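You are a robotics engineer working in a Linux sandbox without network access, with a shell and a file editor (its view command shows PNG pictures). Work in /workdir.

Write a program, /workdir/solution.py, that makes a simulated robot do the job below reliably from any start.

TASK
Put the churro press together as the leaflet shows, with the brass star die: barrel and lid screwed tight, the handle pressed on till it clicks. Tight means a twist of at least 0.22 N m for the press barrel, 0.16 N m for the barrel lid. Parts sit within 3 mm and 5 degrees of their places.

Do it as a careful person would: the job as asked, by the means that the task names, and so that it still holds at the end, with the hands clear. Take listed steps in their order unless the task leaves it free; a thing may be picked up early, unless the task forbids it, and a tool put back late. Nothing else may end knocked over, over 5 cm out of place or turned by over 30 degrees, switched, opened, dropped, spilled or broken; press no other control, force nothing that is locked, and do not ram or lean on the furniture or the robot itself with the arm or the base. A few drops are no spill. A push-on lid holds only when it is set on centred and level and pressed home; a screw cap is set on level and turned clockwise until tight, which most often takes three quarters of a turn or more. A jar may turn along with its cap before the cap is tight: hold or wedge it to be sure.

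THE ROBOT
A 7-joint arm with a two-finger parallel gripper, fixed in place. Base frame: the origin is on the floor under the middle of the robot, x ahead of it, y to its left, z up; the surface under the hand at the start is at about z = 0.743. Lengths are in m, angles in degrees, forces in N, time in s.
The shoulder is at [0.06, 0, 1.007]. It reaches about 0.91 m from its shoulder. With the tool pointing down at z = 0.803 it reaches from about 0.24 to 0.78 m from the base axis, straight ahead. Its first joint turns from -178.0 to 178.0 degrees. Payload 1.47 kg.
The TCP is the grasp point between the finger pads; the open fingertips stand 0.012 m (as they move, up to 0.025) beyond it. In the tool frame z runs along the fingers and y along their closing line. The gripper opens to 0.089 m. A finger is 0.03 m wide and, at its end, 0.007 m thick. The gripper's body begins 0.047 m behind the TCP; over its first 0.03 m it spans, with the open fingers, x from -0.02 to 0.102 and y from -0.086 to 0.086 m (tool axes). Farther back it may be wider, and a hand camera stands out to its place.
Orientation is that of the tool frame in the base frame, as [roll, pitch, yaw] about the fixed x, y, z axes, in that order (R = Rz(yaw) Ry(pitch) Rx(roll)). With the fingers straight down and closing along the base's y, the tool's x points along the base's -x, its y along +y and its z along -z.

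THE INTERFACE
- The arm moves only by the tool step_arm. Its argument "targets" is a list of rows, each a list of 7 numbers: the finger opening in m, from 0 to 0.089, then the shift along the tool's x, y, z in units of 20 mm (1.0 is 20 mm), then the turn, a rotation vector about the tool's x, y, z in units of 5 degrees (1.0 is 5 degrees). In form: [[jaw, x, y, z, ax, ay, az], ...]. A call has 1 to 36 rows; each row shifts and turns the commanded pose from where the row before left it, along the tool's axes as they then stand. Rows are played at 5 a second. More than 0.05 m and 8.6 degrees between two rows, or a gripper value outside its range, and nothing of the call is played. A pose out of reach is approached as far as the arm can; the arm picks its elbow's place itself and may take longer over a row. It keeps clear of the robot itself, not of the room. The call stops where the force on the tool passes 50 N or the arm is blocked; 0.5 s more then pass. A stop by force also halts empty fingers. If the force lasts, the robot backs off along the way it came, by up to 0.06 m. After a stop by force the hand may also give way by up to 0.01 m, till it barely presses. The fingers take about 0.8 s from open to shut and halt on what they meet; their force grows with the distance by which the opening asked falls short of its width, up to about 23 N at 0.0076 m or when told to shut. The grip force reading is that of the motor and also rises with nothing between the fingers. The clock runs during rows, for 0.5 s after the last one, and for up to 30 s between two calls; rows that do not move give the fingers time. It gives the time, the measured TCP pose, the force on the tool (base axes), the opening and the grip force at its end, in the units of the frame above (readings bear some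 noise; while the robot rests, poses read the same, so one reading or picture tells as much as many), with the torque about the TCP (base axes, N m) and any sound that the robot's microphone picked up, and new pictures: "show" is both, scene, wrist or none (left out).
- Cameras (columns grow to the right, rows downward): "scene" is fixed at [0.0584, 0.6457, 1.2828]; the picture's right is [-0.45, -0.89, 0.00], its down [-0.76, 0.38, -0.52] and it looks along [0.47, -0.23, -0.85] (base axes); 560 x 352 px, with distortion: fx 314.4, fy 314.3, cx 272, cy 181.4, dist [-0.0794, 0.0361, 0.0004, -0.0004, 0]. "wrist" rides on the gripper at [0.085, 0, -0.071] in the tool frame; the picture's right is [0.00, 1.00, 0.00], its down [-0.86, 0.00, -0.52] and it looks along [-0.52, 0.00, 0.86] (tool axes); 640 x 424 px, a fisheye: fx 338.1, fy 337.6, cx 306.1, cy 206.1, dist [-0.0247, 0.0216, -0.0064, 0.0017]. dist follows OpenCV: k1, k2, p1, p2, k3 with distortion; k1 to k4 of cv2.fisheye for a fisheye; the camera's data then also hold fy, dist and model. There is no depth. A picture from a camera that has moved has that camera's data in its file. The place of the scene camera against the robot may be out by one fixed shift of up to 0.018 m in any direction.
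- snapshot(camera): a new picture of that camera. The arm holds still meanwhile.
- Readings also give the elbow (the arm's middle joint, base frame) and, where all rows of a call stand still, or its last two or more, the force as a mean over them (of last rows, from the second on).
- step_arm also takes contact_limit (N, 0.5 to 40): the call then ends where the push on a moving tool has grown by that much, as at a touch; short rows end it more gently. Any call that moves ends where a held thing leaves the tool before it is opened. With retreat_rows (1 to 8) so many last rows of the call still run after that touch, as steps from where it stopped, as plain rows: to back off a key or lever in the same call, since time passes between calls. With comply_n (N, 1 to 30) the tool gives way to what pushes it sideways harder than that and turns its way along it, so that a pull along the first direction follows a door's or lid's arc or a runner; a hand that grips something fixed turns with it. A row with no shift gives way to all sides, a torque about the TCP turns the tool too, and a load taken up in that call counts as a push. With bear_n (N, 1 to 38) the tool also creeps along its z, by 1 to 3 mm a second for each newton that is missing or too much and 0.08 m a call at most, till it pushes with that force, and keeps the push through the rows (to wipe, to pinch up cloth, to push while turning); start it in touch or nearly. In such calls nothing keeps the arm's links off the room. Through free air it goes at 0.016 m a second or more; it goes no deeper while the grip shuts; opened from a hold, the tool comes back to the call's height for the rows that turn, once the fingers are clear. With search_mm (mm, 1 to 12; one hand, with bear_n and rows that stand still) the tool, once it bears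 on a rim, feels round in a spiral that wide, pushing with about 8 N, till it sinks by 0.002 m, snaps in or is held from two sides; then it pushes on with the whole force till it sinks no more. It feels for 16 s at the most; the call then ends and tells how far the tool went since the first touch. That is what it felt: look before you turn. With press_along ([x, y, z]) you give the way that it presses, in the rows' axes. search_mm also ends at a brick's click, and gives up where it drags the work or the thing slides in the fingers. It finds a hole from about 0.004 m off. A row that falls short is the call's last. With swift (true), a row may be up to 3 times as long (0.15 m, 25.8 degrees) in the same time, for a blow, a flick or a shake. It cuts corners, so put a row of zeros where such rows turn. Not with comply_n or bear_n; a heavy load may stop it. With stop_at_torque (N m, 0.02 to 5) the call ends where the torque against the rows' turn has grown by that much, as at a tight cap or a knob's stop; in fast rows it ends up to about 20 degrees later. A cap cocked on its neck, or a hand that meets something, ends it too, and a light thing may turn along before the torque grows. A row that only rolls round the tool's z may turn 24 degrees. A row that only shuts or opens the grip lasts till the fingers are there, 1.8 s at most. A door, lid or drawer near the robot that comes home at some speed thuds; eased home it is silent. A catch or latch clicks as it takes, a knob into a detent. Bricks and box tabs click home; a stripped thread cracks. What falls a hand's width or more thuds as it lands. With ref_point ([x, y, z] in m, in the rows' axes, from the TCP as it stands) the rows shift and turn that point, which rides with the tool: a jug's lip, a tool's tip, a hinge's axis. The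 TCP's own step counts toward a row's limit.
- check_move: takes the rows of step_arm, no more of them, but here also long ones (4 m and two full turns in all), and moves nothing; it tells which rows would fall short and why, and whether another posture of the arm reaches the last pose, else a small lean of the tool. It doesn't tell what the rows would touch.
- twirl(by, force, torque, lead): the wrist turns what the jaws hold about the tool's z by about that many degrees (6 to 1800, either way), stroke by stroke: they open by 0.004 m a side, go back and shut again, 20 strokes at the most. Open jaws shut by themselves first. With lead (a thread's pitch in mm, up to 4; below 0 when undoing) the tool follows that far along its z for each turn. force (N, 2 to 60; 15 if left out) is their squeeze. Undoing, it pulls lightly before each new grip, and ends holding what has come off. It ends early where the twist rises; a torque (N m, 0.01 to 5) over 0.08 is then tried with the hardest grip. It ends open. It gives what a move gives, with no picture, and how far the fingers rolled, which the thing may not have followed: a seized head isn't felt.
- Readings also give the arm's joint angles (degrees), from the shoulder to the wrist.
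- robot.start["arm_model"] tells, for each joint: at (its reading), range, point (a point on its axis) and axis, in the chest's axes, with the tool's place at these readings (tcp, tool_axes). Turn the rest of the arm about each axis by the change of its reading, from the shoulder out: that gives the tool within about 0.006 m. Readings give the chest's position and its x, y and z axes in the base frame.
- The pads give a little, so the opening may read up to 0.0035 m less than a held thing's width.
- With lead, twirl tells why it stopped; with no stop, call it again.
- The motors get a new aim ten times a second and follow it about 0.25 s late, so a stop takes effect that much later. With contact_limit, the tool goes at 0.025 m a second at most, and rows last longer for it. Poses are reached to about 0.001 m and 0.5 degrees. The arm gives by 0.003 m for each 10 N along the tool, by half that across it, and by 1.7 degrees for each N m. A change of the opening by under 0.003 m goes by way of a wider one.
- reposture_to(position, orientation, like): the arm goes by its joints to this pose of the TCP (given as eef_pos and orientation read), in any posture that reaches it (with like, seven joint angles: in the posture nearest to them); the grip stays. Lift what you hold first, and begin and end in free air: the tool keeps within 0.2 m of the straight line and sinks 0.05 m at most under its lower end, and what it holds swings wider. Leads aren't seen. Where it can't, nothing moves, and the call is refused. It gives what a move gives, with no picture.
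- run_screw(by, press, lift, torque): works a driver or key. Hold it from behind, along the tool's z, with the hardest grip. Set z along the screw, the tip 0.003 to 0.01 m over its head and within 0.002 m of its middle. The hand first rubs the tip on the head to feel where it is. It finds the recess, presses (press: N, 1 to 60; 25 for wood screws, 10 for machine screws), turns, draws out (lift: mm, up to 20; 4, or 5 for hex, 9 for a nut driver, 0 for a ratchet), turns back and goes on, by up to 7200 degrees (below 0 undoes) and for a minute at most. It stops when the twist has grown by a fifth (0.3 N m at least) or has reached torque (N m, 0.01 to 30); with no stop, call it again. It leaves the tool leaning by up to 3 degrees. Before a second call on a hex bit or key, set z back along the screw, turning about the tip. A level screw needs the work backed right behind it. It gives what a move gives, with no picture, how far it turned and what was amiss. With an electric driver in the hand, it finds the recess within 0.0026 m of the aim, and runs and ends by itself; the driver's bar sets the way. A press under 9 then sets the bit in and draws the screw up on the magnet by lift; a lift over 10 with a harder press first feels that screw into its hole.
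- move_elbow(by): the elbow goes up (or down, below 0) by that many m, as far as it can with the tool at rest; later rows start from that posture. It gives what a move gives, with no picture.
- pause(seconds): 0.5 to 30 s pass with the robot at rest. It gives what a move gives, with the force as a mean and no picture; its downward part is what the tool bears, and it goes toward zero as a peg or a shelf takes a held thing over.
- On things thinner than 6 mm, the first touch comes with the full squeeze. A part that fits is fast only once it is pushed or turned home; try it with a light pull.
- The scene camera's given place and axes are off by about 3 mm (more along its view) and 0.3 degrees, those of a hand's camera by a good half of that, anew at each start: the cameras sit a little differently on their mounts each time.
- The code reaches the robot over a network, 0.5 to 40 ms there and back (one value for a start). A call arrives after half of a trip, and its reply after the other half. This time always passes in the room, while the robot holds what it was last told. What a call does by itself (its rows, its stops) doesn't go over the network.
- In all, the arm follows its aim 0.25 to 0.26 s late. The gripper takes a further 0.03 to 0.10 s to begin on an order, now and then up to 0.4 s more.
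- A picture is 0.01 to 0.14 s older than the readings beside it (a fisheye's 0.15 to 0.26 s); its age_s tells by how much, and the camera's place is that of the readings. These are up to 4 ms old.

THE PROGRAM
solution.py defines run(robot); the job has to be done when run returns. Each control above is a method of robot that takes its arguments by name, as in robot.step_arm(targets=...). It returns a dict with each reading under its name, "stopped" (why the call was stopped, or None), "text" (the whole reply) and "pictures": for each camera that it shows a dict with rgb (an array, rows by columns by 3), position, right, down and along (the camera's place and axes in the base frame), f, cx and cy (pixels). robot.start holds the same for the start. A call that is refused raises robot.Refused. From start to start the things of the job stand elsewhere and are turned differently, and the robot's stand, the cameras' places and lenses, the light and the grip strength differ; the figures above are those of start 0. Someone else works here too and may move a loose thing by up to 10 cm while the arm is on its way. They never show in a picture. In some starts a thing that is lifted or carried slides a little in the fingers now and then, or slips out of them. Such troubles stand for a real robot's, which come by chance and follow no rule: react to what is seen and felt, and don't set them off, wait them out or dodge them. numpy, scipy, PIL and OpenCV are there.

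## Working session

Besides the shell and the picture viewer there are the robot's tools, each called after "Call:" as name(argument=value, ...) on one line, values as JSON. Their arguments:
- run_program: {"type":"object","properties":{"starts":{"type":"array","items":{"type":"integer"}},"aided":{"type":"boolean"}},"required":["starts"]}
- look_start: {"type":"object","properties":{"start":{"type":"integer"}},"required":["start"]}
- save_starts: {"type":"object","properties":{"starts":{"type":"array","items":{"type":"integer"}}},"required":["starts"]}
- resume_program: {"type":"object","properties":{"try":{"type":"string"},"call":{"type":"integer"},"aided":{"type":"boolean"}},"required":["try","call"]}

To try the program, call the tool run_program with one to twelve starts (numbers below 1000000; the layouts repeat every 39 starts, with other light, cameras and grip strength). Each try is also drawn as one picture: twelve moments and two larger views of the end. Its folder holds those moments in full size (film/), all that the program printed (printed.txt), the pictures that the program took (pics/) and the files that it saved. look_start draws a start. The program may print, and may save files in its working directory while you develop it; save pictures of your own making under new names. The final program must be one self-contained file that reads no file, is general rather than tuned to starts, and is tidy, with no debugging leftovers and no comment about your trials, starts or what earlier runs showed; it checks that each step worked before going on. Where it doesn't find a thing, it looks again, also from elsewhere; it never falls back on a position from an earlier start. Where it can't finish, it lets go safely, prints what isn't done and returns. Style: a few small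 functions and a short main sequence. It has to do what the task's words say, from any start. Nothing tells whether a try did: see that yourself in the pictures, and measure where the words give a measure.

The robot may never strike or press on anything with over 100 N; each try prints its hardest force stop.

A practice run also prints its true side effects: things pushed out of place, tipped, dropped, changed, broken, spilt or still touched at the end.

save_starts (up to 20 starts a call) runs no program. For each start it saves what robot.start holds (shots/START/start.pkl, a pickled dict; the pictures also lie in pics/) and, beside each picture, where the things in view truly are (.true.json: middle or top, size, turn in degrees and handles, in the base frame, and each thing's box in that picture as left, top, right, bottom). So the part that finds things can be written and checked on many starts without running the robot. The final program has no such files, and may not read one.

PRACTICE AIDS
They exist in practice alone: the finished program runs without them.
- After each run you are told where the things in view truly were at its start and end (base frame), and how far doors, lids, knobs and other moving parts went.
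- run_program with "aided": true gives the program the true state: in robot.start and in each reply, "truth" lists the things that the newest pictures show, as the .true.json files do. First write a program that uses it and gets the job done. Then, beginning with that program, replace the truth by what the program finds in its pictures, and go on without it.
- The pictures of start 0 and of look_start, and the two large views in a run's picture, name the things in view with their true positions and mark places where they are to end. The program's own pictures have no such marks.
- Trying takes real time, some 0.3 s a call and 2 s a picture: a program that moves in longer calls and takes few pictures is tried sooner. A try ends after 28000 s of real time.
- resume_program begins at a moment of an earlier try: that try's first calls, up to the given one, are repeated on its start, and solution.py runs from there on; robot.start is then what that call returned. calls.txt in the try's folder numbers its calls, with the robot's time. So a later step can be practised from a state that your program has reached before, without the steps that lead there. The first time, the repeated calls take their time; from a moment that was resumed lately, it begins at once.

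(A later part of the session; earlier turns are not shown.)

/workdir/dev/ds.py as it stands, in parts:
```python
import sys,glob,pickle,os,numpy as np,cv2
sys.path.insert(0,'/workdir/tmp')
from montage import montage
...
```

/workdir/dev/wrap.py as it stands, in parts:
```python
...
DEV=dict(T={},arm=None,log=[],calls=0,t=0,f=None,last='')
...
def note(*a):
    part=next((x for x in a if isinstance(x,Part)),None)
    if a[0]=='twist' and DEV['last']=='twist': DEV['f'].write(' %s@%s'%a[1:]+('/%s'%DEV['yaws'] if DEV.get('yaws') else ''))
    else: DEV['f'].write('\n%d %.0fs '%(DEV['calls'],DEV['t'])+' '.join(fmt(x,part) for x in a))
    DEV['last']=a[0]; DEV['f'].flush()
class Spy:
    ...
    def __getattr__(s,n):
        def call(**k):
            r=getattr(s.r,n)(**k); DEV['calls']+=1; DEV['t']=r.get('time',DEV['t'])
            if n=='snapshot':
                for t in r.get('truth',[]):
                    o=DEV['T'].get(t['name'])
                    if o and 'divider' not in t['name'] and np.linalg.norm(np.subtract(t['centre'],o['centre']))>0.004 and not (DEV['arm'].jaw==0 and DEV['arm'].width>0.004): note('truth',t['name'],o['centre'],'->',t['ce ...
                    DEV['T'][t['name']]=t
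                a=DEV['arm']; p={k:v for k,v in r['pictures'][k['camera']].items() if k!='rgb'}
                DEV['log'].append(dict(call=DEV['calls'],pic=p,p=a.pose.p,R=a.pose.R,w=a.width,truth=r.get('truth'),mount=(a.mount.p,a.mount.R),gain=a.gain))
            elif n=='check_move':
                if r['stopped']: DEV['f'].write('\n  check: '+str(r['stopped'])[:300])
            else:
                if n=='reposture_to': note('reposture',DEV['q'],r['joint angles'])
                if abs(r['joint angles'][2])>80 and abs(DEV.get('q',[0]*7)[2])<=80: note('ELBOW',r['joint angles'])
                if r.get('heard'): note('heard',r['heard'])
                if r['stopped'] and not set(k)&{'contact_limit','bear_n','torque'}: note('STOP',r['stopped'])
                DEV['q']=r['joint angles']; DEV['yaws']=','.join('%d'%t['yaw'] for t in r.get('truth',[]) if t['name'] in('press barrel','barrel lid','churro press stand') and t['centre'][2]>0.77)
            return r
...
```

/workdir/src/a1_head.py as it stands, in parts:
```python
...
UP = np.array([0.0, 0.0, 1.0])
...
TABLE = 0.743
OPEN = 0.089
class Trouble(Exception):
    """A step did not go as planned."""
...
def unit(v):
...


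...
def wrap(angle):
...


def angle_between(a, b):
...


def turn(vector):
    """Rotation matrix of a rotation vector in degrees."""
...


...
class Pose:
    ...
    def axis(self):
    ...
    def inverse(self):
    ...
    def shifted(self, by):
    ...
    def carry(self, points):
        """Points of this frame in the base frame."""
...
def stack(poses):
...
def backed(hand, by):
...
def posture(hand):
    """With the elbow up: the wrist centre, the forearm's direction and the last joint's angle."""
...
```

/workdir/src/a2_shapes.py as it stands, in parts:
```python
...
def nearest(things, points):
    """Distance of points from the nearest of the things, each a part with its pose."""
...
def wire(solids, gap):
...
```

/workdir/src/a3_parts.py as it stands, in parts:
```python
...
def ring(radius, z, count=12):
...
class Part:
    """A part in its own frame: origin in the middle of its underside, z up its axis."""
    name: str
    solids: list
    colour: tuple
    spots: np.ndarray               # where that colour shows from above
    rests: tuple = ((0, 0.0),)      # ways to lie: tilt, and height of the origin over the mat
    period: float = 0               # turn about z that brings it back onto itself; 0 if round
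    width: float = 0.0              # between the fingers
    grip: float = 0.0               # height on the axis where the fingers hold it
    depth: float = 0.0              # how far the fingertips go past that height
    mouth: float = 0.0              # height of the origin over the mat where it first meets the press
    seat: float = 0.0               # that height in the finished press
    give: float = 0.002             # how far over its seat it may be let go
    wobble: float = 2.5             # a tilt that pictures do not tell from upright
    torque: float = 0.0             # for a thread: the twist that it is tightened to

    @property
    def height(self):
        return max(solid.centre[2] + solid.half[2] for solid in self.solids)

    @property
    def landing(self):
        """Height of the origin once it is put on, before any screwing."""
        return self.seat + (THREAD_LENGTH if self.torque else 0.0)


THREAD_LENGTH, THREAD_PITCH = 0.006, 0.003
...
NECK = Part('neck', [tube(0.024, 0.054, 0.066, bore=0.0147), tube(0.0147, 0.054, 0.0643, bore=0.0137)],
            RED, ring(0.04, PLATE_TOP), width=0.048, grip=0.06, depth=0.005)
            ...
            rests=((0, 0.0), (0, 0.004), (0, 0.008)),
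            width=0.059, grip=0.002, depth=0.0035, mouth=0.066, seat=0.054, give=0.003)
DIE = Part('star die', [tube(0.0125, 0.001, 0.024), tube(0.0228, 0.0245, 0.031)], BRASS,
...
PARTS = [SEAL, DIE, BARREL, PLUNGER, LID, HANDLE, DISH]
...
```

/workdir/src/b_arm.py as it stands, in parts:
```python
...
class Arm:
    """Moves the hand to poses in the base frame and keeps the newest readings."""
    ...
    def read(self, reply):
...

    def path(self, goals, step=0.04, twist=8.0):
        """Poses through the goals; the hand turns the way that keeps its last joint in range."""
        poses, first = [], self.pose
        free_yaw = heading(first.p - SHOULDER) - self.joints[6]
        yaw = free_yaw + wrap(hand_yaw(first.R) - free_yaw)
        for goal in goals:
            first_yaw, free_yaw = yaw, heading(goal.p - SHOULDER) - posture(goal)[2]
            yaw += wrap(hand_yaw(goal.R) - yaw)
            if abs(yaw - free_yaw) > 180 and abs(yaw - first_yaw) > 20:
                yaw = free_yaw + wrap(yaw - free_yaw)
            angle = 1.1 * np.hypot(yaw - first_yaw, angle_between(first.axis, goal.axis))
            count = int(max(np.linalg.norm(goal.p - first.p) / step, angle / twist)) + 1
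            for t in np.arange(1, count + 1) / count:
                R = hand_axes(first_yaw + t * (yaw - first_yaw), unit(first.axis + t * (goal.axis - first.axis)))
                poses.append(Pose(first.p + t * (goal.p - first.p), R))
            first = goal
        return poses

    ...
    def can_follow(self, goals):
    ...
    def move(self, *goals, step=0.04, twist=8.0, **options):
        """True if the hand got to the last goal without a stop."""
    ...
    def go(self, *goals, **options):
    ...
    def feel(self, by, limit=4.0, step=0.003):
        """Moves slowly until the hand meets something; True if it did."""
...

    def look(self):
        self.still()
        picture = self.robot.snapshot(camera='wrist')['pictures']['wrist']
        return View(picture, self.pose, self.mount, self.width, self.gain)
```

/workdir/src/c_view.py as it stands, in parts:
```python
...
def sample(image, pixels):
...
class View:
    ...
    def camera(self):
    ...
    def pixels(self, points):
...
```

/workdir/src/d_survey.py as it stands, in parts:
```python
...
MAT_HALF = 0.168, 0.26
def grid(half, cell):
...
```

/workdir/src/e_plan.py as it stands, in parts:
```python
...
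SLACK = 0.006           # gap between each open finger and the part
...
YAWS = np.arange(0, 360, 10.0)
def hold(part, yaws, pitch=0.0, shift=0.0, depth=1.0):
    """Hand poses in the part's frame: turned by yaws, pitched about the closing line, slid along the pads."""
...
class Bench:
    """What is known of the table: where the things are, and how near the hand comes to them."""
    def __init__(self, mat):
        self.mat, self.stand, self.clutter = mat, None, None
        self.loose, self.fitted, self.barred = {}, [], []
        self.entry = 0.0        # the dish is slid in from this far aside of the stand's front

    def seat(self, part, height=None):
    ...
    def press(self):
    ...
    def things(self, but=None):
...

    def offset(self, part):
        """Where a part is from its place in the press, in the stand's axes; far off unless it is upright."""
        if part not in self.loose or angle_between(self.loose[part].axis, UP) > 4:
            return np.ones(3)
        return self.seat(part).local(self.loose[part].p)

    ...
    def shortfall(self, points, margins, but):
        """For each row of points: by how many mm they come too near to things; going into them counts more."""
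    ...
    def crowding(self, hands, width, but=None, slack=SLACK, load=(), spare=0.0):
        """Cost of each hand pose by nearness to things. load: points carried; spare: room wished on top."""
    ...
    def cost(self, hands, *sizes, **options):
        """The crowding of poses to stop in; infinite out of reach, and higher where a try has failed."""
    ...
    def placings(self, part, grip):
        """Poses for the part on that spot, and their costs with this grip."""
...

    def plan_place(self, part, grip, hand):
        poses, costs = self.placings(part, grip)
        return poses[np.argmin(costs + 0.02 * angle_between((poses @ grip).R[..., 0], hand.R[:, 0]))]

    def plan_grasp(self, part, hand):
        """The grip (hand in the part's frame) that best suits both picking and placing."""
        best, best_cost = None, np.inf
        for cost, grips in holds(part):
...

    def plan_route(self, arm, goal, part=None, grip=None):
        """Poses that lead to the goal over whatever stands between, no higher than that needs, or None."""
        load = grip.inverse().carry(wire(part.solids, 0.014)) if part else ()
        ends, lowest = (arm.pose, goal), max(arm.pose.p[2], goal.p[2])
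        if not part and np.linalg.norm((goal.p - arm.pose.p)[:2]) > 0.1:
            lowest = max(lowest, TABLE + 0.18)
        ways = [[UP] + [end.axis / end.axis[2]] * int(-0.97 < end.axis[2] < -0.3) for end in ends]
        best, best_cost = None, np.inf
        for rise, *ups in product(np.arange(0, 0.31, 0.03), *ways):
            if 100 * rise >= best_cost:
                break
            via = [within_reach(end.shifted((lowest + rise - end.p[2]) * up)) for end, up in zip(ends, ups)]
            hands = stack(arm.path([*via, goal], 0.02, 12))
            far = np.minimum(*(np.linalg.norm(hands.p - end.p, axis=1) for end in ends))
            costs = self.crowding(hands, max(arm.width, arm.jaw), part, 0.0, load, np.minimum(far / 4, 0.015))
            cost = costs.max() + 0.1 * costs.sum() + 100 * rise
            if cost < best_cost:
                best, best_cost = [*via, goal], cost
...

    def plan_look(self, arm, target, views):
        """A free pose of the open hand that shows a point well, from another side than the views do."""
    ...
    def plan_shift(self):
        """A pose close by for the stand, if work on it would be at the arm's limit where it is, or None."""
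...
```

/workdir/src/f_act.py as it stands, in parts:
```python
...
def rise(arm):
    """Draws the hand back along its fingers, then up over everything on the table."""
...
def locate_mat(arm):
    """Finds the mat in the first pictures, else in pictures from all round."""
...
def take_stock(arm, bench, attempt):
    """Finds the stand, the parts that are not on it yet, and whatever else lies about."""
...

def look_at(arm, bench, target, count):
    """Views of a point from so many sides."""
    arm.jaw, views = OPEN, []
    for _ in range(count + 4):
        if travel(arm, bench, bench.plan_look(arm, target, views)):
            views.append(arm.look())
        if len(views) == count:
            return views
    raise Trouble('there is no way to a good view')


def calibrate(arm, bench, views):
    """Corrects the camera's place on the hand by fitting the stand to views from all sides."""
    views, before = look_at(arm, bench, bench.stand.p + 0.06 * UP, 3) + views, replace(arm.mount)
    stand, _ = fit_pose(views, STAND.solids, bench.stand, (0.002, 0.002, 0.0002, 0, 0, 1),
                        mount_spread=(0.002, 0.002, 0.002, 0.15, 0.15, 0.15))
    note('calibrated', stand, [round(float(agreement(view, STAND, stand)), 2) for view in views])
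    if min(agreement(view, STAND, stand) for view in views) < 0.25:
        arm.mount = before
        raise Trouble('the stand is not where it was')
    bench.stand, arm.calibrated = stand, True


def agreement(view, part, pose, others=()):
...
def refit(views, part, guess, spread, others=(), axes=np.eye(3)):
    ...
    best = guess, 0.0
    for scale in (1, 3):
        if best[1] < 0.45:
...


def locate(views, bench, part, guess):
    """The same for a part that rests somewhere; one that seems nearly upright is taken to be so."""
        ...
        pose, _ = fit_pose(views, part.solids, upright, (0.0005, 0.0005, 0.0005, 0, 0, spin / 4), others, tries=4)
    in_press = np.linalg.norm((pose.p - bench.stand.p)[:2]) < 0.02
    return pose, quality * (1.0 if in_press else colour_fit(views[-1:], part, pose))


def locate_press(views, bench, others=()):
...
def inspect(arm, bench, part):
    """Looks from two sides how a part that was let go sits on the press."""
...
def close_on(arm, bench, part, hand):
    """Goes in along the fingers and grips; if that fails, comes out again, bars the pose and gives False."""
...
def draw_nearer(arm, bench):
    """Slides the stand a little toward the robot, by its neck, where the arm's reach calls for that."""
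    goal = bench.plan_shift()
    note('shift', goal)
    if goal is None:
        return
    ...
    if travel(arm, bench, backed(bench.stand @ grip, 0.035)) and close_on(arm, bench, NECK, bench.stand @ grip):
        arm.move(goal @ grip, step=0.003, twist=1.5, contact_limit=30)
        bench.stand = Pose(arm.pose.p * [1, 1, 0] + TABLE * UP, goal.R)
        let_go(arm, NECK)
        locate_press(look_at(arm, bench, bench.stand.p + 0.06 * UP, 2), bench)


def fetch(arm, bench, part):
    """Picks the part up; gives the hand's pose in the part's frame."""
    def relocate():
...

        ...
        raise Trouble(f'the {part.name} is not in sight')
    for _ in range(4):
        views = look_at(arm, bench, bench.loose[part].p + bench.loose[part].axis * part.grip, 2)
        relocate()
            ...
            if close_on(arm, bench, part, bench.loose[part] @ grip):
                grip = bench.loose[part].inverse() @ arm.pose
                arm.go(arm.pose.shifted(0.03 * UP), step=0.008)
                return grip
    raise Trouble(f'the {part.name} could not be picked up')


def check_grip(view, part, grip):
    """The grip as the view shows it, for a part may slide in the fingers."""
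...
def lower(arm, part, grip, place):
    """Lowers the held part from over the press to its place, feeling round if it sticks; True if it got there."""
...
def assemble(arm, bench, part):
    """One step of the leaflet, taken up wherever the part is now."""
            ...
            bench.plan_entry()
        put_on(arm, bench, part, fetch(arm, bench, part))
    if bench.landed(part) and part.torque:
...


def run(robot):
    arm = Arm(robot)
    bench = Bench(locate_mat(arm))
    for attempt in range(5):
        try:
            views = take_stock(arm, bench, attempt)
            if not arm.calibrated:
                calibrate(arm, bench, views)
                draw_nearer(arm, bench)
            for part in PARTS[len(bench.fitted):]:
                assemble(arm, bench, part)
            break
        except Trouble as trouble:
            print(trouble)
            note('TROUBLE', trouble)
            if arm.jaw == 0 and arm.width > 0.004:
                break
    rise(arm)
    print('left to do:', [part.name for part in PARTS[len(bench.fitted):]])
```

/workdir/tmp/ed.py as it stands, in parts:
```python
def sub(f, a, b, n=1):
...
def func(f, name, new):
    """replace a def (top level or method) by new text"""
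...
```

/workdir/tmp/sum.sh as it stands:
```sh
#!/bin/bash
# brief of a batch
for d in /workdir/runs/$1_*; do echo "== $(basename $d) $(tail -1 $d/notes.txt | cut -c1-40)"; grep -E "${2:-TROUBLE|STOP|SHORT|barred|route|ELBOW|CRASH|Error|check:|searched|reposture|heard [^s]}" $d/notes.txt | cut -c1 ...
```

Call:
run_program(starts=[0,6,73,4], aided=true)

```text
start 0: the program ran to its end; ended at 938 s after 760 calls; force stops 0; side effects: none; picture: runs/019_start0/film.png
truly, at the start (base frame, m): churro press stand middle [0.359, 0.443, 0.776], turned -46.0 degrees; barrel seal middle [0.318, 0.302, 0.75], turned -54.0 degrees; star die middle [0.053, 0.429, 0.758], turned 117.0 degrees; press plunger middle [0.171, 0.699, 0.806], turned -155.0 degrees; drip dish middle [0.158, 0.329, 0.751], turned -65.0 degrees; press barrel middle [0.209, 0.405, 0.798], turned -139.0 degrees; barrel lid middle [0.448, 0.316, 0.754], turned 5.0 degrees; wooden handle middle [0.305, 0.194, 0.753], turned 121.0 degrees; round die middle [0.162, 0.459, 0.763], turned -45.0 degrees; scourer pack middle [-0.011, 0.59, 0.757], turned 48.0 degrees; descaler tub middle [0.068, 0.673, 0.76], turned -39.0 degrees; churro press leaflet middle [0.489, 0.707, 0.873], turned -44.0 degrees
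truly, at the end (base frame, m): churro press stand middle [0.359, 0.444, 0.776], turned -47.0 degrees; barrel seal middle [0.377, 0.461, 0.799], turned -57.0 degrees; drip dish middle [0.261, 0.379, 0.751], turned -97.0 degrees; press barrel middle [0.377, 0.461, 0.856], turned -154.0 degrees; barrel lid middle [0.377, 0.461, 0.915], turned 10.0 degrees; wooden handle middle [0.377, 0.46, 0.948], turned 134.0 degrees; round die middle [0.162, 0.459, 0.763], turned -45.0 degrees; churro press leaflet middle [0.489, 0.707, 0.873], turned -44.0 degrees
truly, parts that move: brown carton right wall turns from 90 (shut) to 0 (open) degrees: 2 at the start, 2 to 2 on the way, 2 at the end; brown carton back bottom flap turns from 90 (shut) to 0 (open) degrees: 0 at the start, 0 to 0 on the way, 0 at the end; brown carton back top flap turns from 90 (shut) to 0 (open) degrees: 0 at the start, 0 to 0 on the way, 0 at the end; brown carton right top flap turns from 90 (shut) to 0 (open) degrees: -0 at the start, -0 to -0 on the way, -0 at the end
the barrel is not where it was
the barrel did not come tight
a move fell short: stopped in row 7: the held thing left the tool; the commanded pose is now the measured one
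a move fell short: stopped in row 12: the held thing left the tool; the commanded pose is now the measured one
a move fell short: stopped in row 7: the held thing left the tool; the commanded pose is now the measured one
left to do: ['drip dish']

start 6: the program ran to its end; ended at 199 s after 124 calls; force stops 0; side effects: ch seal is still touched; picture: runs/019_start6/film.png
truly, at the start (base frame, m): churro press stand middle [0.529, 0.492, 0.776], turned -32.0 degrees; barrel seal middle [0.522, 0.299, 0.753], turned -51.0 degrees; star die middle [0.212, 0.602, 0.757], turned -171.0 degrees; press plunger middle [0.341, 0.676, 0.809], turned -160.0 degrees; drip dish middle [0.427, 0.336, 0.751], turned -28.0 degrees; press barrel middle [0.355, 0.408, 0.798], turned -125.0 degrees; barrel lid middle [0.576, 0.218, 0.754], turned -68.0 degrees; wooden handle middle [0.397, 0.565, 0.753], turned 56.0 degrees
truly, at the end (base frame, m): churro press stand middle [0.5, 0.469, 0.776], turned -28.0 degrees; barrel seal middle [0.476, 0.464, 1.067], turned -60.0 degrees; star die middle [0.212, 0.602, 0.757], turned -171.0 degrees; press plunger middle [0.341, 0.676, 0.809], turned -160.0 degrees; drip dish middle [0.427, 0.336, 0.751], turned -28.0 degrees; press barrel middle [0.355, 0.408, 0.798], turned -125.0 degrees; barrel lid middle [0.576, 0.218, 0.754], turned -68.0 degrees; wooden handle middle [0.397, 0.565, 0.753], turned 56.0 degrees; round die middle [0.339, 0.494, 0.763], turned -45.0 degrees; churro press leaflet middle [0.675, 0.724, 0.873], turned -54.0 degrees
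the seal would not go in
left to do: ['seal', 'star die', 'barrel', 'plunger', 'lid', 'handle', 'drip dish']

start 73: the program ran to its end; ended at 739 s after 540 calls; force stops 1, the hardest at 97 N; side effects: ch dish is still touched; picture: runs/019_start73/film.png
truly, at the start (base frame, m): churro press stand middle [0.442, 0.551, 0.776], turned 147.0 degrees; barrel seal middle [0.48, 0.267, 0.753], turned -45.0 degrees; star die middle [0.376, 0.245, 0.758], turned -100.0 degrees; press plunger middle [0.291, 0.321, 0.808], turned 109.0 degrees; drip dish middle [0.526, 0.376, 0.751], turned 30.0 degrees; press barrel middle [0.381, 0.406, 0.798], turned 170.0 degrees; barrel lid middle [0.688, 0.354, 0.754], turned -39.0 degrees; wooden handle middle [0.59, 0.259, 0.753], turned 124.0 degrees; round die middle [0.303, 0.459, 0.763], turned -45.0 degrees
truly, at the end (base frame, m): churro press stand middle [0.436, 0.477, 0.776], turned 142.0 degrees; drip dish middle [0.351, 0.473, 1.066], turned 37.0 degrees; press barrel middle [0.421, 0.457, 0.856], turned 124.0 degrees; barrel lid middle [0.421, 0.457, 0.915], turned -60.0 degrees; wooden handle middle [0.42, 0.457, 0.948], turned 163.0 degrees; round die middle [0.303, 0.459, 0.763], turned -45.0 degrees; descaler tub middle [0.209, 0.673, 0.76], turned -39.0 degrees; churro press leaflet middle [0.635, 0.667, 0.873], turned -42.0 degrees
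a move fell short: stopped in row 17: the force on the tool passed its limit at 97 N (the readings are from after the stop); the commanded pose is now the measured one
left to do: ['drip dish']

start 4: the program ran to its end; ended at 814 s after 609 calls; force stops 0; side effects: none; picture: runs/019_start4/film.png
truly, at the start (base frame, m): churro press stand middle [0.382, 0.43, 0.776], turned 139.0 degrees; barrel seal middle [0.518, 0.303, 0.745], turned -22.0 degrees; star die middle [0.154, 0.436, 0.757], turned -161.0 degrees; press plunger middle [0.256, 0.728, 0.806], turned -46.0 degrees; drip dish middle [0.576, 0.393, 0.751], turned -18.0 degrees; press barrel middle [0.109, 0.528, 0.797], turned -71.0 degrees; barrel lid middle [0.443, 0.576, 0.754], turned -90.0 degrees; wooden handle middle [0.429, 0.189, 0.753], turned 105.0 degrees; round die middle [0.268, 0.494, 0.763], turned -45.0 degrees; scourer pack middle [0.095, 0.625, 0.757], turned 48.0 degrees
truly, at the end (base frame, m): churro press stand middle [0.381, 0.43, 0.776], turned 138.0 degrees; barrel seal middle [0.365, 0.412, 0.799], turned -20.0 degrees; drip dish middle [0.364, 0.41, 0.763], turned 17.0 degrees; press barrel middle [0.365, 0.411, 0.856], turned -80.0 degrees; barrel lid middle [0.365, 0.411, 0.915], turned -82.0 degrees; wooden handle middle [0.365, 0.412, 0.948], turned 138.0 degrees; round die middle [0.268, 0.494, 0.763], turned -45.0 degrees
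truly, parts that move: brown carton right bottom flap turns from 90 (shut) to 0 (open) degrees: -0 at the start, -0 to -0 on the way, -0 at the end; brown carton right wall turns from 90 (shut) to 0 (open) degrees: 2 at the start, 2 to 2 on the way, 2 at the end; brown carton right top flap turns from 90 (shut) to 0 (open) degrees: -0 at the start, -0 to -0 on the way, -0 at the end
left to do: []
```

```bash
cd /workdir && tail -22 runs/019_start73/notes.txt | cut -c1-250; echo; tail -12 runs/019_start6/notes.txt | cut -c1-330; grep -E 'shift|calib' runs/019_start6/notes.txt | cut -c1-200
```

```text
480 648s press 0.4567 [0.4201 0.4916 0.7430 t0.0 y169.3] err(-0.1 -0.9) y169.0
488 658s heard snap
488 658s lowered handle 0.0002706 (-0.2 0.2 2.4) None
494 663s truth wooden handle [0.422, 0.491, 0.988] -> [0.42, 0.492, 0.948] tilt 0
498 669s press 0.4135 [0.4202 0.4918 0.7430 t0.0 y169.5] err(-0.0 -0.6) y169.0
498 669s inspect handle 0.4912 [0.4195 0.4924 0.9377 t0.0 y169.1] err(-0.5 0.4 0.2) T t0 y169.0
498 669s entry 0 13.86
506 687s located drip dish 0.5197 [0.5257 0.3760 0.7431 t0.0 y45.0] err(-0.3 0.0 0.6) T t0 y30.0
506 687s plan drip dish 1.7 14
510 691s located drip dish 0.5427 [0.5257 0.3760 0.7431 t0.0 y45.0] err(-0.3 -0.0 0.6) T t0 y30.0
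527 707s reached drip dish (-0.4 -0.1 0.2)
528 708s gripped drip dish 0.0579
529 710s route 65.58
533 720s held drip dish 0.3085 [0.4330 0.5546 0.7913 t10.7 y-160.8] err(1.4 -2.0 2.7) T t29 y-179.0 (-5.4 0.2 -2.4)
533 720s press 0.4985 [0.4198 0.4913 0.7430 t0.0 y169.4] err(-0.5 -1.1) y169.0
537 727s held drip dish 0.618 [0.4334 0.5690 0.7819 t19.0 y159.8] err(-0.2 -0.3 -0.1) T t18 y140.0 (-0.2 -0.0 1.7)
537 727s press 0.3189 [0.4201 0.4905 0.7430 t0.0 y169.4] err(-0.2 -2.0) y169.0
537 727s route 32.49
539 736s STOP row 17: the force on the tool passed its limit at 97 N (the readings are from after the stop)
539 736s TROUBLE a move fell short: row 17: the force on the tool passed its limit at 97 N (the readings are from after the sto
540 740s SHORT 0.01456 3.241 [63.6, 28.1, -1.0, 59.4, -9.4, 102.0, 81.7] model roll 78.15 stretch 3.052e-05
540 740s end cpu 80.73

102 152s held seal 0.499 [0.5117 0.4913 0.8375 t1.1 y42.4] err(-0.3 0.3 0.5) T t1 y-54.0 (-0.2 -0.0 0.2)
102 152s press 0.5305 [0.5117 0.4914 0.7430 t0.0 y-27.8] err(-0.0 0.3) y-28.0
106 157s lowered seal 0.005656 (-0.4 -0.1 1.3) row 7: contact
107 171s searched seal 0.004217 (-0.9 -0.9 3.0) row 3: it sank and bears again, or is held from two sides
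108 172s lowered seal 0.004217 (-0.8 -0.6 0.0) row 3: contact
112 174s held seal 0.5092 [0.5114 0.4921 0.8397 t0.5 y42.0] err(-0.5 0.1 0.7) T t0 y-61.0 (-0.4 0.0 -0.5)
112 174s press 0.5396 [0.5114 0.4915 0.7430 t0.0 y-27.7] err(-0.3 0.4) y-28.0
121 183s lowered seal 0.006432 (-0.2 -0.3 0.2) row 7: contact
122 195s searched seal 0.004764 (0.0 0.1 0.6) row 3: it sank and bears again, or is held from two sides
123 196s lowered seal 0.004764 (-0.2 0.3 0.9) row 3: contact
123 196s TROUBLE the seal would not go in
124 199s end cpu 22.11
28 40s calibrated [0.5421 0.5130 0.7429 t0.0 y-32.1] err(-0.1 -0.2) y-32.0 [0.56, 0.52, 0.56, 0.56, 0.54, 0.56, 0.44, 0.5]
28 40s shift [0.5076 0.4891 0.7429 t0.0 y-32.1] err(-34.6 -24.1) y-32.0
```

```bash
cd /workdir && grep -E 'TROUBLE|STOP|twi|barrel \[.*->|located barrel|ELBOW|reposture' runs/019_start0/notes.txt | cut -c1-420 | head -16; sed -n '/entry/,$p' runs/019_start0/notes.txt | grep -E 'dish|STOP|heard' | cut -c1-150 | head -26; tmp/sum.sh 019 'ELBOW|barred|route|check:|searched' 200 5
```

```text
83 104s truth press barrel [0.209, 0.405, 0.798] -> [0.256, 0.342, 0.798] tilt 0
131 161s located barrel 0.003829 [0.2145 0.4081 0.7416 t0.0 y45.0] err(-41.5 66.1 -1.4) T t0 y-139.0
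131 161s TROUBLE the barrel is not where it was
155 193s located barrel 0.4286 [0.2554 0.3424 0.7428 t0.0 y45.0] err(-0.6 0.4 -0.2) T t0 y-139.0
159 196s located barrel 0.4453 [0.2556 0.3427 0.7425 t0.0 y45.0] err(-0.4 0.7 -0.5) T t0 y-139.0
197 233s truth press barrel [0.378, 0.46, 0.9] -> [0.377, 0.461, 0.862] tilt 0
217 307s twirled barrel the twist at the wrist rose to the torque asked for 69.2 0.9053 0.0699
226 315s twist 0.23 -18.1 0.28@-18.8/-47,-152 0.26@-19.7/-47,-152 0.23@-20.4/-47,-153 0.21@-21.1/-47,-153 0.21@-21.8/-47,-153 0.26@-22.4/-47,-153 0.24@-23.1/-47,-153 0.17@-23.8/-47,-153 0.18@-24.7/-47,-153 0.2@-25.6/-47,-153 0.19@-25.8/-47,-153 0.21@-26.9/-47,-153 0.23@-27.7/-47,-153 0.26@-28.3/-47,-153 0.16@-29.1/-47,-153 0.21@-29.4/-47,-153 0.12@-30.2/-47,-153 0.14@-31.0/-47,-153 0.1@-31.9/-47,-153 0.11@-32.4/-47,-
373 425s truth press barrel [0.377, 0.461, 0.862] -> [0.377, 0.461, 0.856] tilt 0
377 433s TROUBLE the barrel did not come tight
406 483s twirled barrel the twist at the wrist rose to the torque asked for -54 0.9047 0.07
415 490s twist 0.23 106.7 0.3@106.0/-47,-154 0.36@105.6/-47,-154
501 593s STOP row 7: the held thing left the tool
501 593s TROUBLE a move fell short: row 7: the held thing left the tool
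585 738s twirled lid the twist at the wrist rose to the torque asked for 64.5 0.9356 0.0723
597 748s twist 0.21 -5 0.25@-5.6/-47,-154,13 0.26@-6.2/-47,-154,12 0.27@-7.2/-47,-154,11 0.28@-7.9/-47,-154,10
688 850s located drip dish 0.5675 [0.1584 0.3293 0.7427 t5.1 y45.0] err(-0.2 -0.3 0.1) T t5 y-65.0
688 850s plan drip dish 2 14
692 856s located drip dish 0.5759 [0.1584 0.3292 0.7427 t5.1 y45.0] err(-0.1 -0.3 0.1) T t5 y-65.0
705 868s reached drip dish (0.5 0.3 -0.0)
706 869s gripped drip dish 0.0579
709 874s STOP row 12: the held thing left the tool
714 883s truth drip dish [0.158, 0.329, 0.751] -> [0.206, 0.352, 0.751] tilt 0
726 893s found drip dish 0.5779 [0.2052 0.3516 0.7426 t1.5 y45.0] err(-0.6 -0.3 0.1) T t0 y-93.0
734 910s located drip dish 0.6319 [0.2055 0.3518 0.7431 t0.0 y45.0] err(-0.5 -0.2 0.6) T t0 y-93.0
734 910s plan drip dish 1.7 14
738 915s located drip dish 0.6443 [0.2055 0.3517 0.7431 t0.0 y45.0] err(-0.5 -0.3 0.6) T t0 y-93.0
755 930s reached drip dish (-0.1 -0.2 -0.7)
756 931s gripped drip dish 0.0572
759 935s STOP row 7: the held thing left the tool
== 019_start0 760 938s end cpu 98.48
682 843s ELBOW [-45.3, 17.6, 116.6, 152.1, -25.4, 39.1, 2.8]
== 019_start4 609 814s end cpu 97.37
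== 019_start6 124 199s end cpu 22.11
87 128s searched seal 0.003422 (-0.4 -0.3 2.4) row 3: it sank and bears again, or is held from two sides
97 148s searched seal 0.004792 (0.8 0.8 1.2) row 3: it sank and bears again, or is held from two sides
107 171s searched seal 0.004217 (-0.9 -0.9 3.0) row 3: it sank and bears again, or is held from two sides
122 195s searched seal 0.004764 (0.0 0.1 0.6) row 3: it sank and bears again, or is held from two sides
== 019_start73 540 740s end cpu 80.73
157 195s searched star die 0.002781 (-0.1 -0.6 0.6) row 3: it sank and bears again, or is held from two sides
529 710s route 65.58
537 727s route 32.49
```

```bash
cd /workdir && awk '$1>=470 && $1<=545' runs/019_start0/notes.txt | grep -v 'found' | cut -c1-170; tail -12 runs/019_start0/notes.txt | cut -c1-150; sed -n '700,712p' runs/019_start0/calls.txt | tr '\n' ';'; ls runs/019_start0/film
```

```text
471 554s lowered plunger 0.001626 (0.4 -1.3 0.8) None
477 559s truth press plunger [0.375, 0.461, 1.006] -> [0.377, 0.461, 0.883] tilt 0
481 566s press 0.5242 [0.3770 0.4604 0.7430 t0.0 y-46.5] err(-0.3 -0.6) y-47.0
481 566s inspect plunger 0.3094 [0.3765 0.4621 0.8176 t0.0 y43.8] err(-0.5 1.1 0.6) T t0 y-156.0
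489 580s located lid 0.5898 [0.4482 0.3159 0.7427 t0.0 y45.0] err(0.2 -0.1 0.2) T t0 y5.0
489 580s plan lid 0 0
493 582s located lid 0.5874 [0.4482 0.3158 0.7428 t0.0 y45.0] err(0.2 -0.2 0.3) T t0 y5.0
497 588s reached lid (-0.1 0.1 0.2)
498 590s gripped lid 0.0571
501 593s STOP row 7: the held thing left the tool
501 593s TROUBLE a move fell short: row 7: the held thing left the tool
505 600s truth barrel lid [0.448, 0.316, 0.754] -> [0.443, 0.313, 0.754] tilt 0
517 610s stand 0.4001 [0.3768 0.4607 0.7430 t0.0 y-46.5] err(-0.5 -0.4) y-47.0
525 626s located lid 0.6219 [0.4434 0.3131 0.7427 t0.0 y45.0] err(0.4 0.1 0.2) T t0 y4.0
525 626s plan lid 0 0
529 629s located lid 0.5992 [0.4434 0.3131 0.7427 t0.0 y45.0] err(0.4 0.1 0.2) T t0 y4.0
541 641s reached lid (0.1 0.1 -0.2)
542 642s gripped lid 0.0574
714 883s truth drip dish [0.158, 0.329, 0.751] -> [0.206, 0.352, 0.751] tilt 0
726 893s stand 0.4245 [0.3769 0.4606 0.7430 t0.0 y-46.6] err(-0.4 -0.4) y-47.0
726 893s found drip dish 0.5779 [0.2052 0.3516 0.7426 t1.5 y45.0] err(-0.6 -0.3 0.1) T t0 y-93.0
726 893s entry 0 6.6
734 910s located drip dish 0.6319 [0.2055 0.3518 0.7431 t0.0 y45.0] err(-0.5 -0.2 0.6) T t0 y-93.0
734 910s plan drip dish 1.7 14
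738 915s located drip dish 0.6443 [0.2055 0.3517 0.7431 t0.0 y45.0] err(-0.5 -0.3 0.6) T t0 y-93.0
755 930s reached drip dish (-0.1 -0.2 -0.7)
756 931s gripped drip dish 0.0572
759 935s STOP row 7: the held thing left the tool
759 935s TROUBLE a move fell short: row 7: the held thing left the tool
760 938s end cpu 98.48
700 863.9 s step_arm;701 864.7 s step_arm;702 865.4 s step_arm;703 866.1 s step_arm;704 866.8 s step_arm;705 867.6 s step_arm;706 869.2 s step_arm;707 870.7 s step_arm;708 870.9 s check_move;709 873.6 s step_arm;710 876.8 s step_arm;711 880.2 s reposture_to;712 882.2 s step_arm;00_0s.png
01_41s.png
02_68s.png
03_104s.png
04_149s.png
05_193s.png
06_307s.png
07_379s.png
08_520s.png
09_738s.png
10_822s.png
11_938s.png
```

View /workdir/runs/019_start73/film.png

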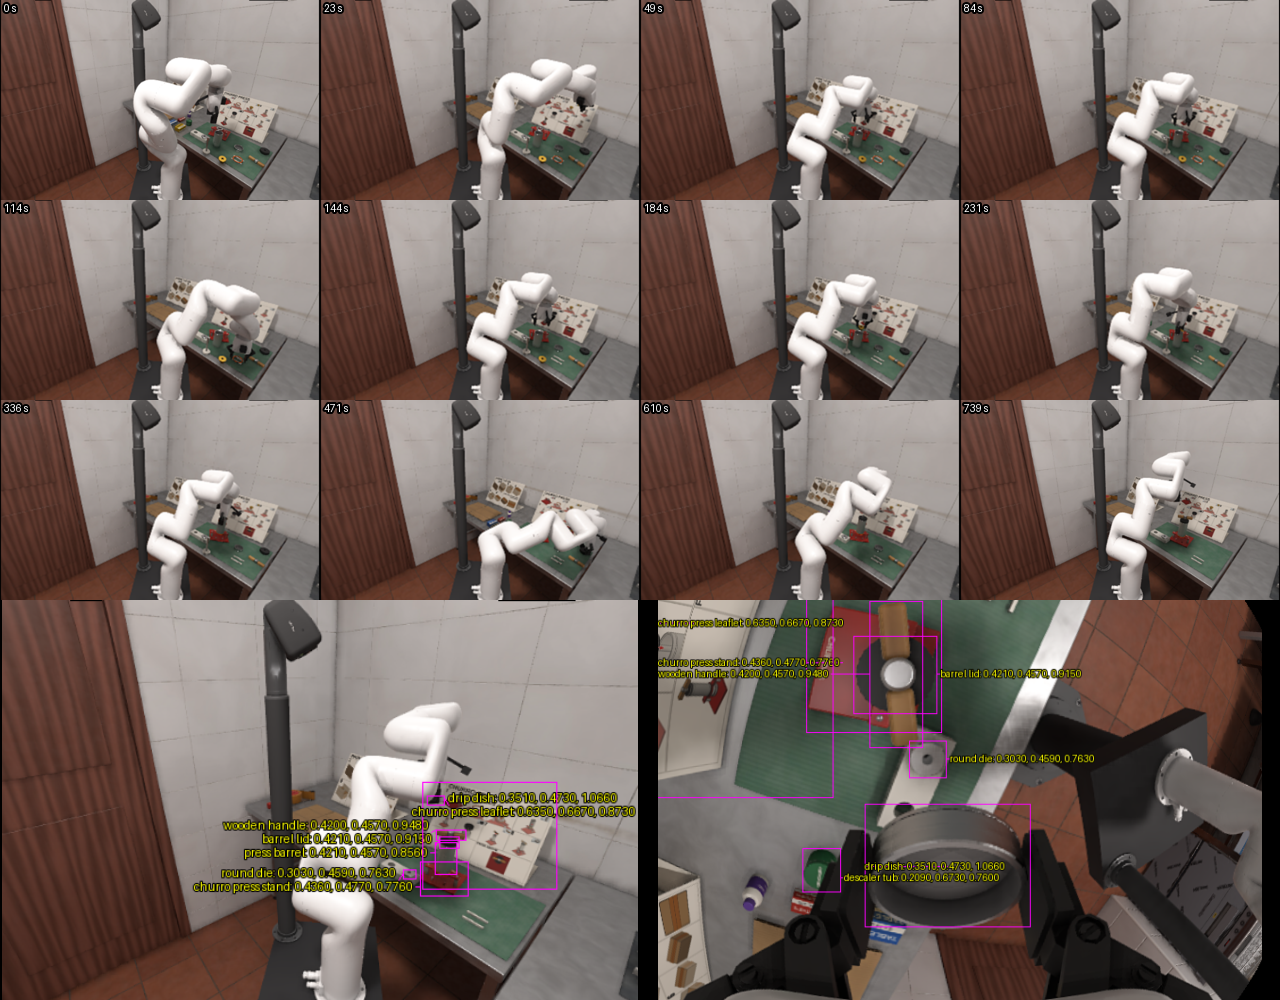

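```bash
cd /workdir && python - <<'EOF'
import sys; sys.path.insert(0,'/workdir/tmp')
from ed import *
sub('a3_parts.py',"depth=0.0035, mouth=0.066, seat=0.054, give=0.003","depth=0.003, mouth=0.066, seat=0.054, give=0.006")
sub('b_arm.py',"        for goal in goals:\n","        for goal, step in zip(goals, np.broadcast_to(step, len(goals))):\n")
sub('b_arm.py',"    def path(self",'''    @property
    def holding(self):
        return self.jaw == 0 and self.width > 0.004

    def path(self''')
sub('e_plan.py',"        self.entry = 0.0 ","        self.held = None        # the part in the fingers and the hand's pose in its frame\n        self.entry = 0.0 ")
func('e_plan.py','plan_route','''
    def load(self):
        """The part in the fingers and its outline in the tool frame."""
        part, grip = self.held or (None, None)
        return part, grip.inverse().carry(wire(part.solids, 0.014)) if part else ()

    def plan_route(self, arm, goal):
        """Poses that lead to the goal over or round whatever stands between, or None."""
        (part, load), ends, span = self.load(), (arm.pose, goal), (goal.p - arm.pose.p) * [1, 1, 0]
        lowest = max(arm.pose.p[2], goal.p[2], (TABLE + 0.18) * (not part and np.linalg.norm(span) > 0.1))
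        ups = [[UP] + [end.axis / end.axis[2]] * int(-0.97 < end.axis[2] < -0.3) for end in ends]
        ways = product(np.arange(0, 0.31, 0.03), (0, 0.1, -0.1, 0.18, -0.18), *ups)
        width = max(arm.width, arm.jaw)
        allowed = self.crowding(stack(ends), width, part, 0.0, load)
        best, best_cost = None, np.inf
        for rise, detour, *up in sorted(ways, key=lambda way: way[0] + abs(way[1])):
            if 60 * (rise + abs(detour)) >= best_cost:
                break
            via = [end.shifted((lowest + rise - end.p[2]) * way) for end, way in zip(ends, up)]
            if detour:
                via.insert(1, Pose((via[0].p + via[1].p) / 2 + span / 4 + detour * unit(np.cross(UP, span)), goal.R))
            route = [*map(within_reach, via), goal]
            hands = stack(arm.path(route, 0.02, 12))
            far = np.array([np.linalg.norm(hands.p - end.p, axis=1) for end in ends])
            costs = self.crowding(hands, width, part, 0.0, load, np.minimum(far.min(0) / 4, 0.015))
            worst = (costs - (allowed[:, None] * (far < 0.06)).max(0)).max()
            if worst < 18 and worst + 60 * (rise + abs(detour)) < best_cost:
                best, best_cost = route, worst + 60 * (rise + abs(detour))
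        note('route', best_cost) if best_cost > 20 else None
        return best

    def plan_hover(self, hand):
        """A pose over the one that sets the held part down, from which to see both it and the press."""
        (part, load), rises = self.load(), np.array([0.03, 0.018, 0.008])
        hands = hand.shifted(np.outer(part.mouth - part.landing + rises, UP))
        hands = Pose(hands.p, np.array([hand.R] * 3))
        return hands[np.argmin(self.cost(hands, part.width, part, 0.0, load) - 200 * rises)]

    def plan_rest(self, hand):
        """A pose of the hand that stands the held part on a free patch of the mat."""
        (part, load), grip = self.load(), self.held[1]
        spots = self.mat.carry(grid(np.subtract(MAT_HALF, 0.04), 0.03).reshape(-1, 3))
        room = self.shortfall(spots[:, None] + np.vstack([ring(0.03, 0.005), ring(0.015, 0.005, 6)]), 0.02, part)
        room += 20 * np.linalg.norm(spots - hand.p, axis=1) - 100 * np.linalg.norm(spots - self.stand.p, axis=1).clip(0, 0.22)
        best = np.argsort(room)[:10].repeat(12)
        hands = Pose(spots[best], turn(np.outer(np.tile(YAWS[::3], 10), UP))) @ grip
        costs = room[best] + self.cost(hands.shifted(0.003 * UP), part.width, part, spare=0.005)
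        return hands[np.argmin(costs + 0.01 * angle_between(hands.R[..., 0], hand.R[:, 0]))]
''')
func('f_act.py','travel','''
def travel(arm, bench, goal):
    """Takes the hand to the goal, gently at the end; if there is no way, bars the goal and gives False."""
    route = bench.plan_route(arm, goal)
    if not (route and arm.can_follow(route)):
        note('barred', bool(route), arm.joints)
        bench.barred.append(goal)
        return False
    last = route[-2].p - goal.p
    near = goal.shifted(unit(last) * min(np.linalg.norm(last), 0.05))
    arm.go(*route[:-1], near, step=[0.015] + [0.03] * (len(route) - 2) + [0.02])
    arm.go(goal, step=0.005, contact_limit=12)
    return True
''')
func('f_act.py','look_at','''
def look_at(arm, bench, target, count):
    """Views of a point from so many sides."""
    arm.jaw, views = OPEN, []
    for _ in range(count + 4):
        if travel(arm, bench, bench.plan_look(arm, target, views)):
            views.append(arm.look())
            watch_tall(views[-1], bench)
        if len(views) == count:
            return views
    raise Trouble('there is no way to a good view')


def watch_tall(view, bench):
    """Makes sure that the tall parts in plain view still stand where they were, lest the hand run into one."""
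    for part, pose in bench.loose.items():
        if part.height > 0.1 and not bench.in_press(pose):
            points = pose.carry(wire(part.solids, 0.015))
            rays = points[:, None] + (view.camera.p - points)[:, None] * np.linspace(0.05, 0.9, 30)[:, None]
            shown = sample(view.free, view.pixels(points)[None])[0] * (nearest(bench.things(part), rays).min(1) > 0)
            if shown.mean() > 0.7 and locate([view], bench, part, pose)[1] < 0.1:
                raise Trouble(f'the {part.name} is not where it was')
''')
sub('f_act.py','''    in_press = np.linalg.norm((pose.p - bench.stand.p)[:2]) < 0.02
    return pose, quality * (1.0 if in_press else''','''    return pose, quality * (1.0 if bench.in_press(pose) else''')
sub('e_plan.py',"    def offset(self","    def in_press(self, pose):\n        return np.linalg.norm((pose.p - self.stand.p)[:2]) < 0.02\n\n    def offset(self")
sub('f_act.py',"for scale in (1, 3):","for scale in (1, 3, 7):")
sub('f_act.py','''    for _ in range(4):
        views = look_at(arm, bench, bench.loose[part].p + bench''','''    if any(other.height > 0.1 for other in bench.loose):
        look_at(arm, bench, bench.loose[part].p + 0.11 * UP, 1)
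    for _ in range(4):
        views = look_at(arm, bench, bench.loose[part].p + bench''')
sub('f_act.py','''                grip = bench.loose[part].inverse() @ arm.pose
                arm.go(arm.pose.shifted(0.03 * UP), step=0.008)
                return grip
''','''                bench.held = part, bench.loose[part].inverse() @ arm.pose
                return arm.go(arm.pose.shifted(0.03 * UP), step=0.008)
''')
sub('f_act.py','''"""Picks the part up; gives the hand's pose in the part's frame."""''','''"""Looks at the part closely and picks it up."""''')
func('f_act.py','let_go','''
def let_go(arm, bench):
    bench.held = None
    arm.grip(arm.width + 2 * SLACK)
    arm.go(backed(arm.pose, 0.035), step=0.01)


def free_hand(arm, bench):
    """Stands a part that is still in the fingers on the mat."""
    if arm.holding and bench.held:
        hand = bench.plan_rest(arm.pose)
        if not travel(arm, bench, hand.shifted(0.03 * UP)):
            raise Trouble(f'there is no way to put the {bench.held[0].name} down')
        arm.feel(-0.05 * UP)
        bench.loose[bench.held[0]] = arm.pose @ bench.held[1].inverse()
    if arm.holding:
        let_go(arm, bench)
    bench.held = None
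''')
sub('f_act.py',"let_go(arm, NECK)","let_go(arm, bench)")
func('f_act.py','put_on','''
def put_on(arm, bench):
    """Carries the held part to the press, sets it in its place and lets go."""
    part, grip = bench.held
    for _ in range(5):
        if not travel(arm, bench, bench.plan_hover(bench.plan_place(part, grip, arm.pose) @ grip)):
            continue
        view = arm.look()
        bench.held = _, grip = part, check_grip(view, part, grip)
        locate_press([view], bench, [(part, view.hand @ grip.inverse())])
        place = bench.plan_place(part, grip, arm.pose)
        aimed = (place @ grip).R.T @ arm.pose.R
        if Rotation.from_matrix(aimed).magnitude() < np.radians(8) and lower(arm, part, grip, place):
            bench.loose[part] = place
            let_go(arm, bench)
            return inspect(arm, bench, part)
    raise Trouble(f'the {part.name} would not go in')
''')
func('e_plan.py','plan_place','''
    def plan_place(self, part, grip, hand):
        poses, costs = self.placings(part, grip)
        if costs.min() > 60:
            raise Trouble(f'the {part.name} cannot be put on as it is held')
        return poses[np.argmin(costs + 0.05 * angle_between((poses @ grip).R[..., 0], hand.R[:, 0]))]
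''')
sub('f_act.py',"        put_on(arm, bench, part, fetch(arm, bench, part))","        fetch(arm, bench, part)\n        put_on(arm, bench)")
func('f_act.py','screw','''
def test_twist(arm, part):
    """Grips and turns on slowly; True once the thread resists with the part's torque."""
    rest = arm.twist(6)
    arm.grip(0.0)
    for _ in range(24):
        arm.go(Pose(arm.pose.p, turn(-0.7 * UP) @ arm.pose.R))
        twist = arm.twist(4) - rest if arm.torque[2] - rest > 0.7 * part.torque else 0.0
        note('twist', round(arm.torque[2] - rest, 2), '%.2f' % twist)
        if twist > 0.9 * part.torque:
            return True
    return False


def screw(arm, bench, part):
    """Turns a part that sits on its thread clockwise until it is tight."""
    for _ in range(3):
        hands = bench.seat(part, min(bench.loose[part].p[2] - TABLE, part.landing)) @ hold(part, YAWS)
        hand = hands[np.argmin(bench.cost(hands, part.width, part) + 0.01 * np.abs(posture(hands)[2] + 60))]
        arm.jaw = part.width + 2 * SLACK
        if travel(arm, bench, backed(hand, 0.035)) and close_on(arm, bench, part, hand):
            arm.twirl(by=360 * THREAD_LENGTH / THREAD_PITCH + 200, force=20, torque=part.torque, lead=1000 * THREAD_PITCH)
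            note('twirled', part, arm.stopped, arm.joints[6], arm.pose.p[2], arm.width)
            tight = test_twist(arm, part)
            bench.loose[part] = bench.seat(part)
            let_go(arm, bench)
            inspect(arm, bench, part)
            if tight:
                return
    raise Trouble(f'the {part.name} did not come tight')
''')
sub('b_arm.py',"    def look(self","""    def twirl(self, **how):
        self.read(self.robot.twirl(**how))
        self.jaw = float(min(self.width, OPEN))

    def look(self""")
func('f_act.py','run','''
def run(robot):
    arm = Arm(robot)
    bench = Bench(locate_mat(arm))
    for attempt in range(16):
        try:
            free_hand(arm, bench)
            views = take_stock(arm, bench, attempt)
            if not arm.calibrated:
                calibrate(arm, bench, views)
            if not bench.fitted:
                draw_nearer(arm, bench)
            for part in PARTS[len(bench.fitted):]:
                assemble(arm, bench, part)
            break
        except Trouble as trouble:
            print(str(trouble)[:70])
            note('TROUBLE', trouble)
    free_hand(arm, bench)
    rise(arm)
    print('left to do:', [part.name for part in PARTS[len(bench.fitted):]])
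''')
sub('f_act.py','''    goal = bench.plan_shift()
''','''    goal = None if bench.drawn else bench.plan_shift()
''')
sub('f_act.py',"        arm.move(goal @ grip, step","        bench.drawn = True\n        arm.move(goal @ grip, step")
sub('e_plan.py',"        self.entry = 0.0 ","        self.drawn = False      # the stand has been drawn nearer\n        self.entry = 0.0 ")
sub('/workdir/dev/wrap.py',"if r['stopped'] and not set(k)&{'contact_limit','bear_n','torque'}: note('STOP',r['stopped'])","if r['stopped'] and (not set(k)&{'contact_limit','bear_n','torque'} or 'left the tool' in r['stopped'] or k.get('contact_limit')==12): note('STOP',r['stopped'],np.array(r['eef_pos']).round(3).tolist())")
sub('/workdir/dev/wrap.py',"('/%s'%DEV['yaws'] if DEV.get('yaws') else '')","('/%s'%DEV['yaws'].split(',')[-1] if DEV.get('yaws') else '')")
EOF
./build.sh
```

```text
1387 solution.py
```

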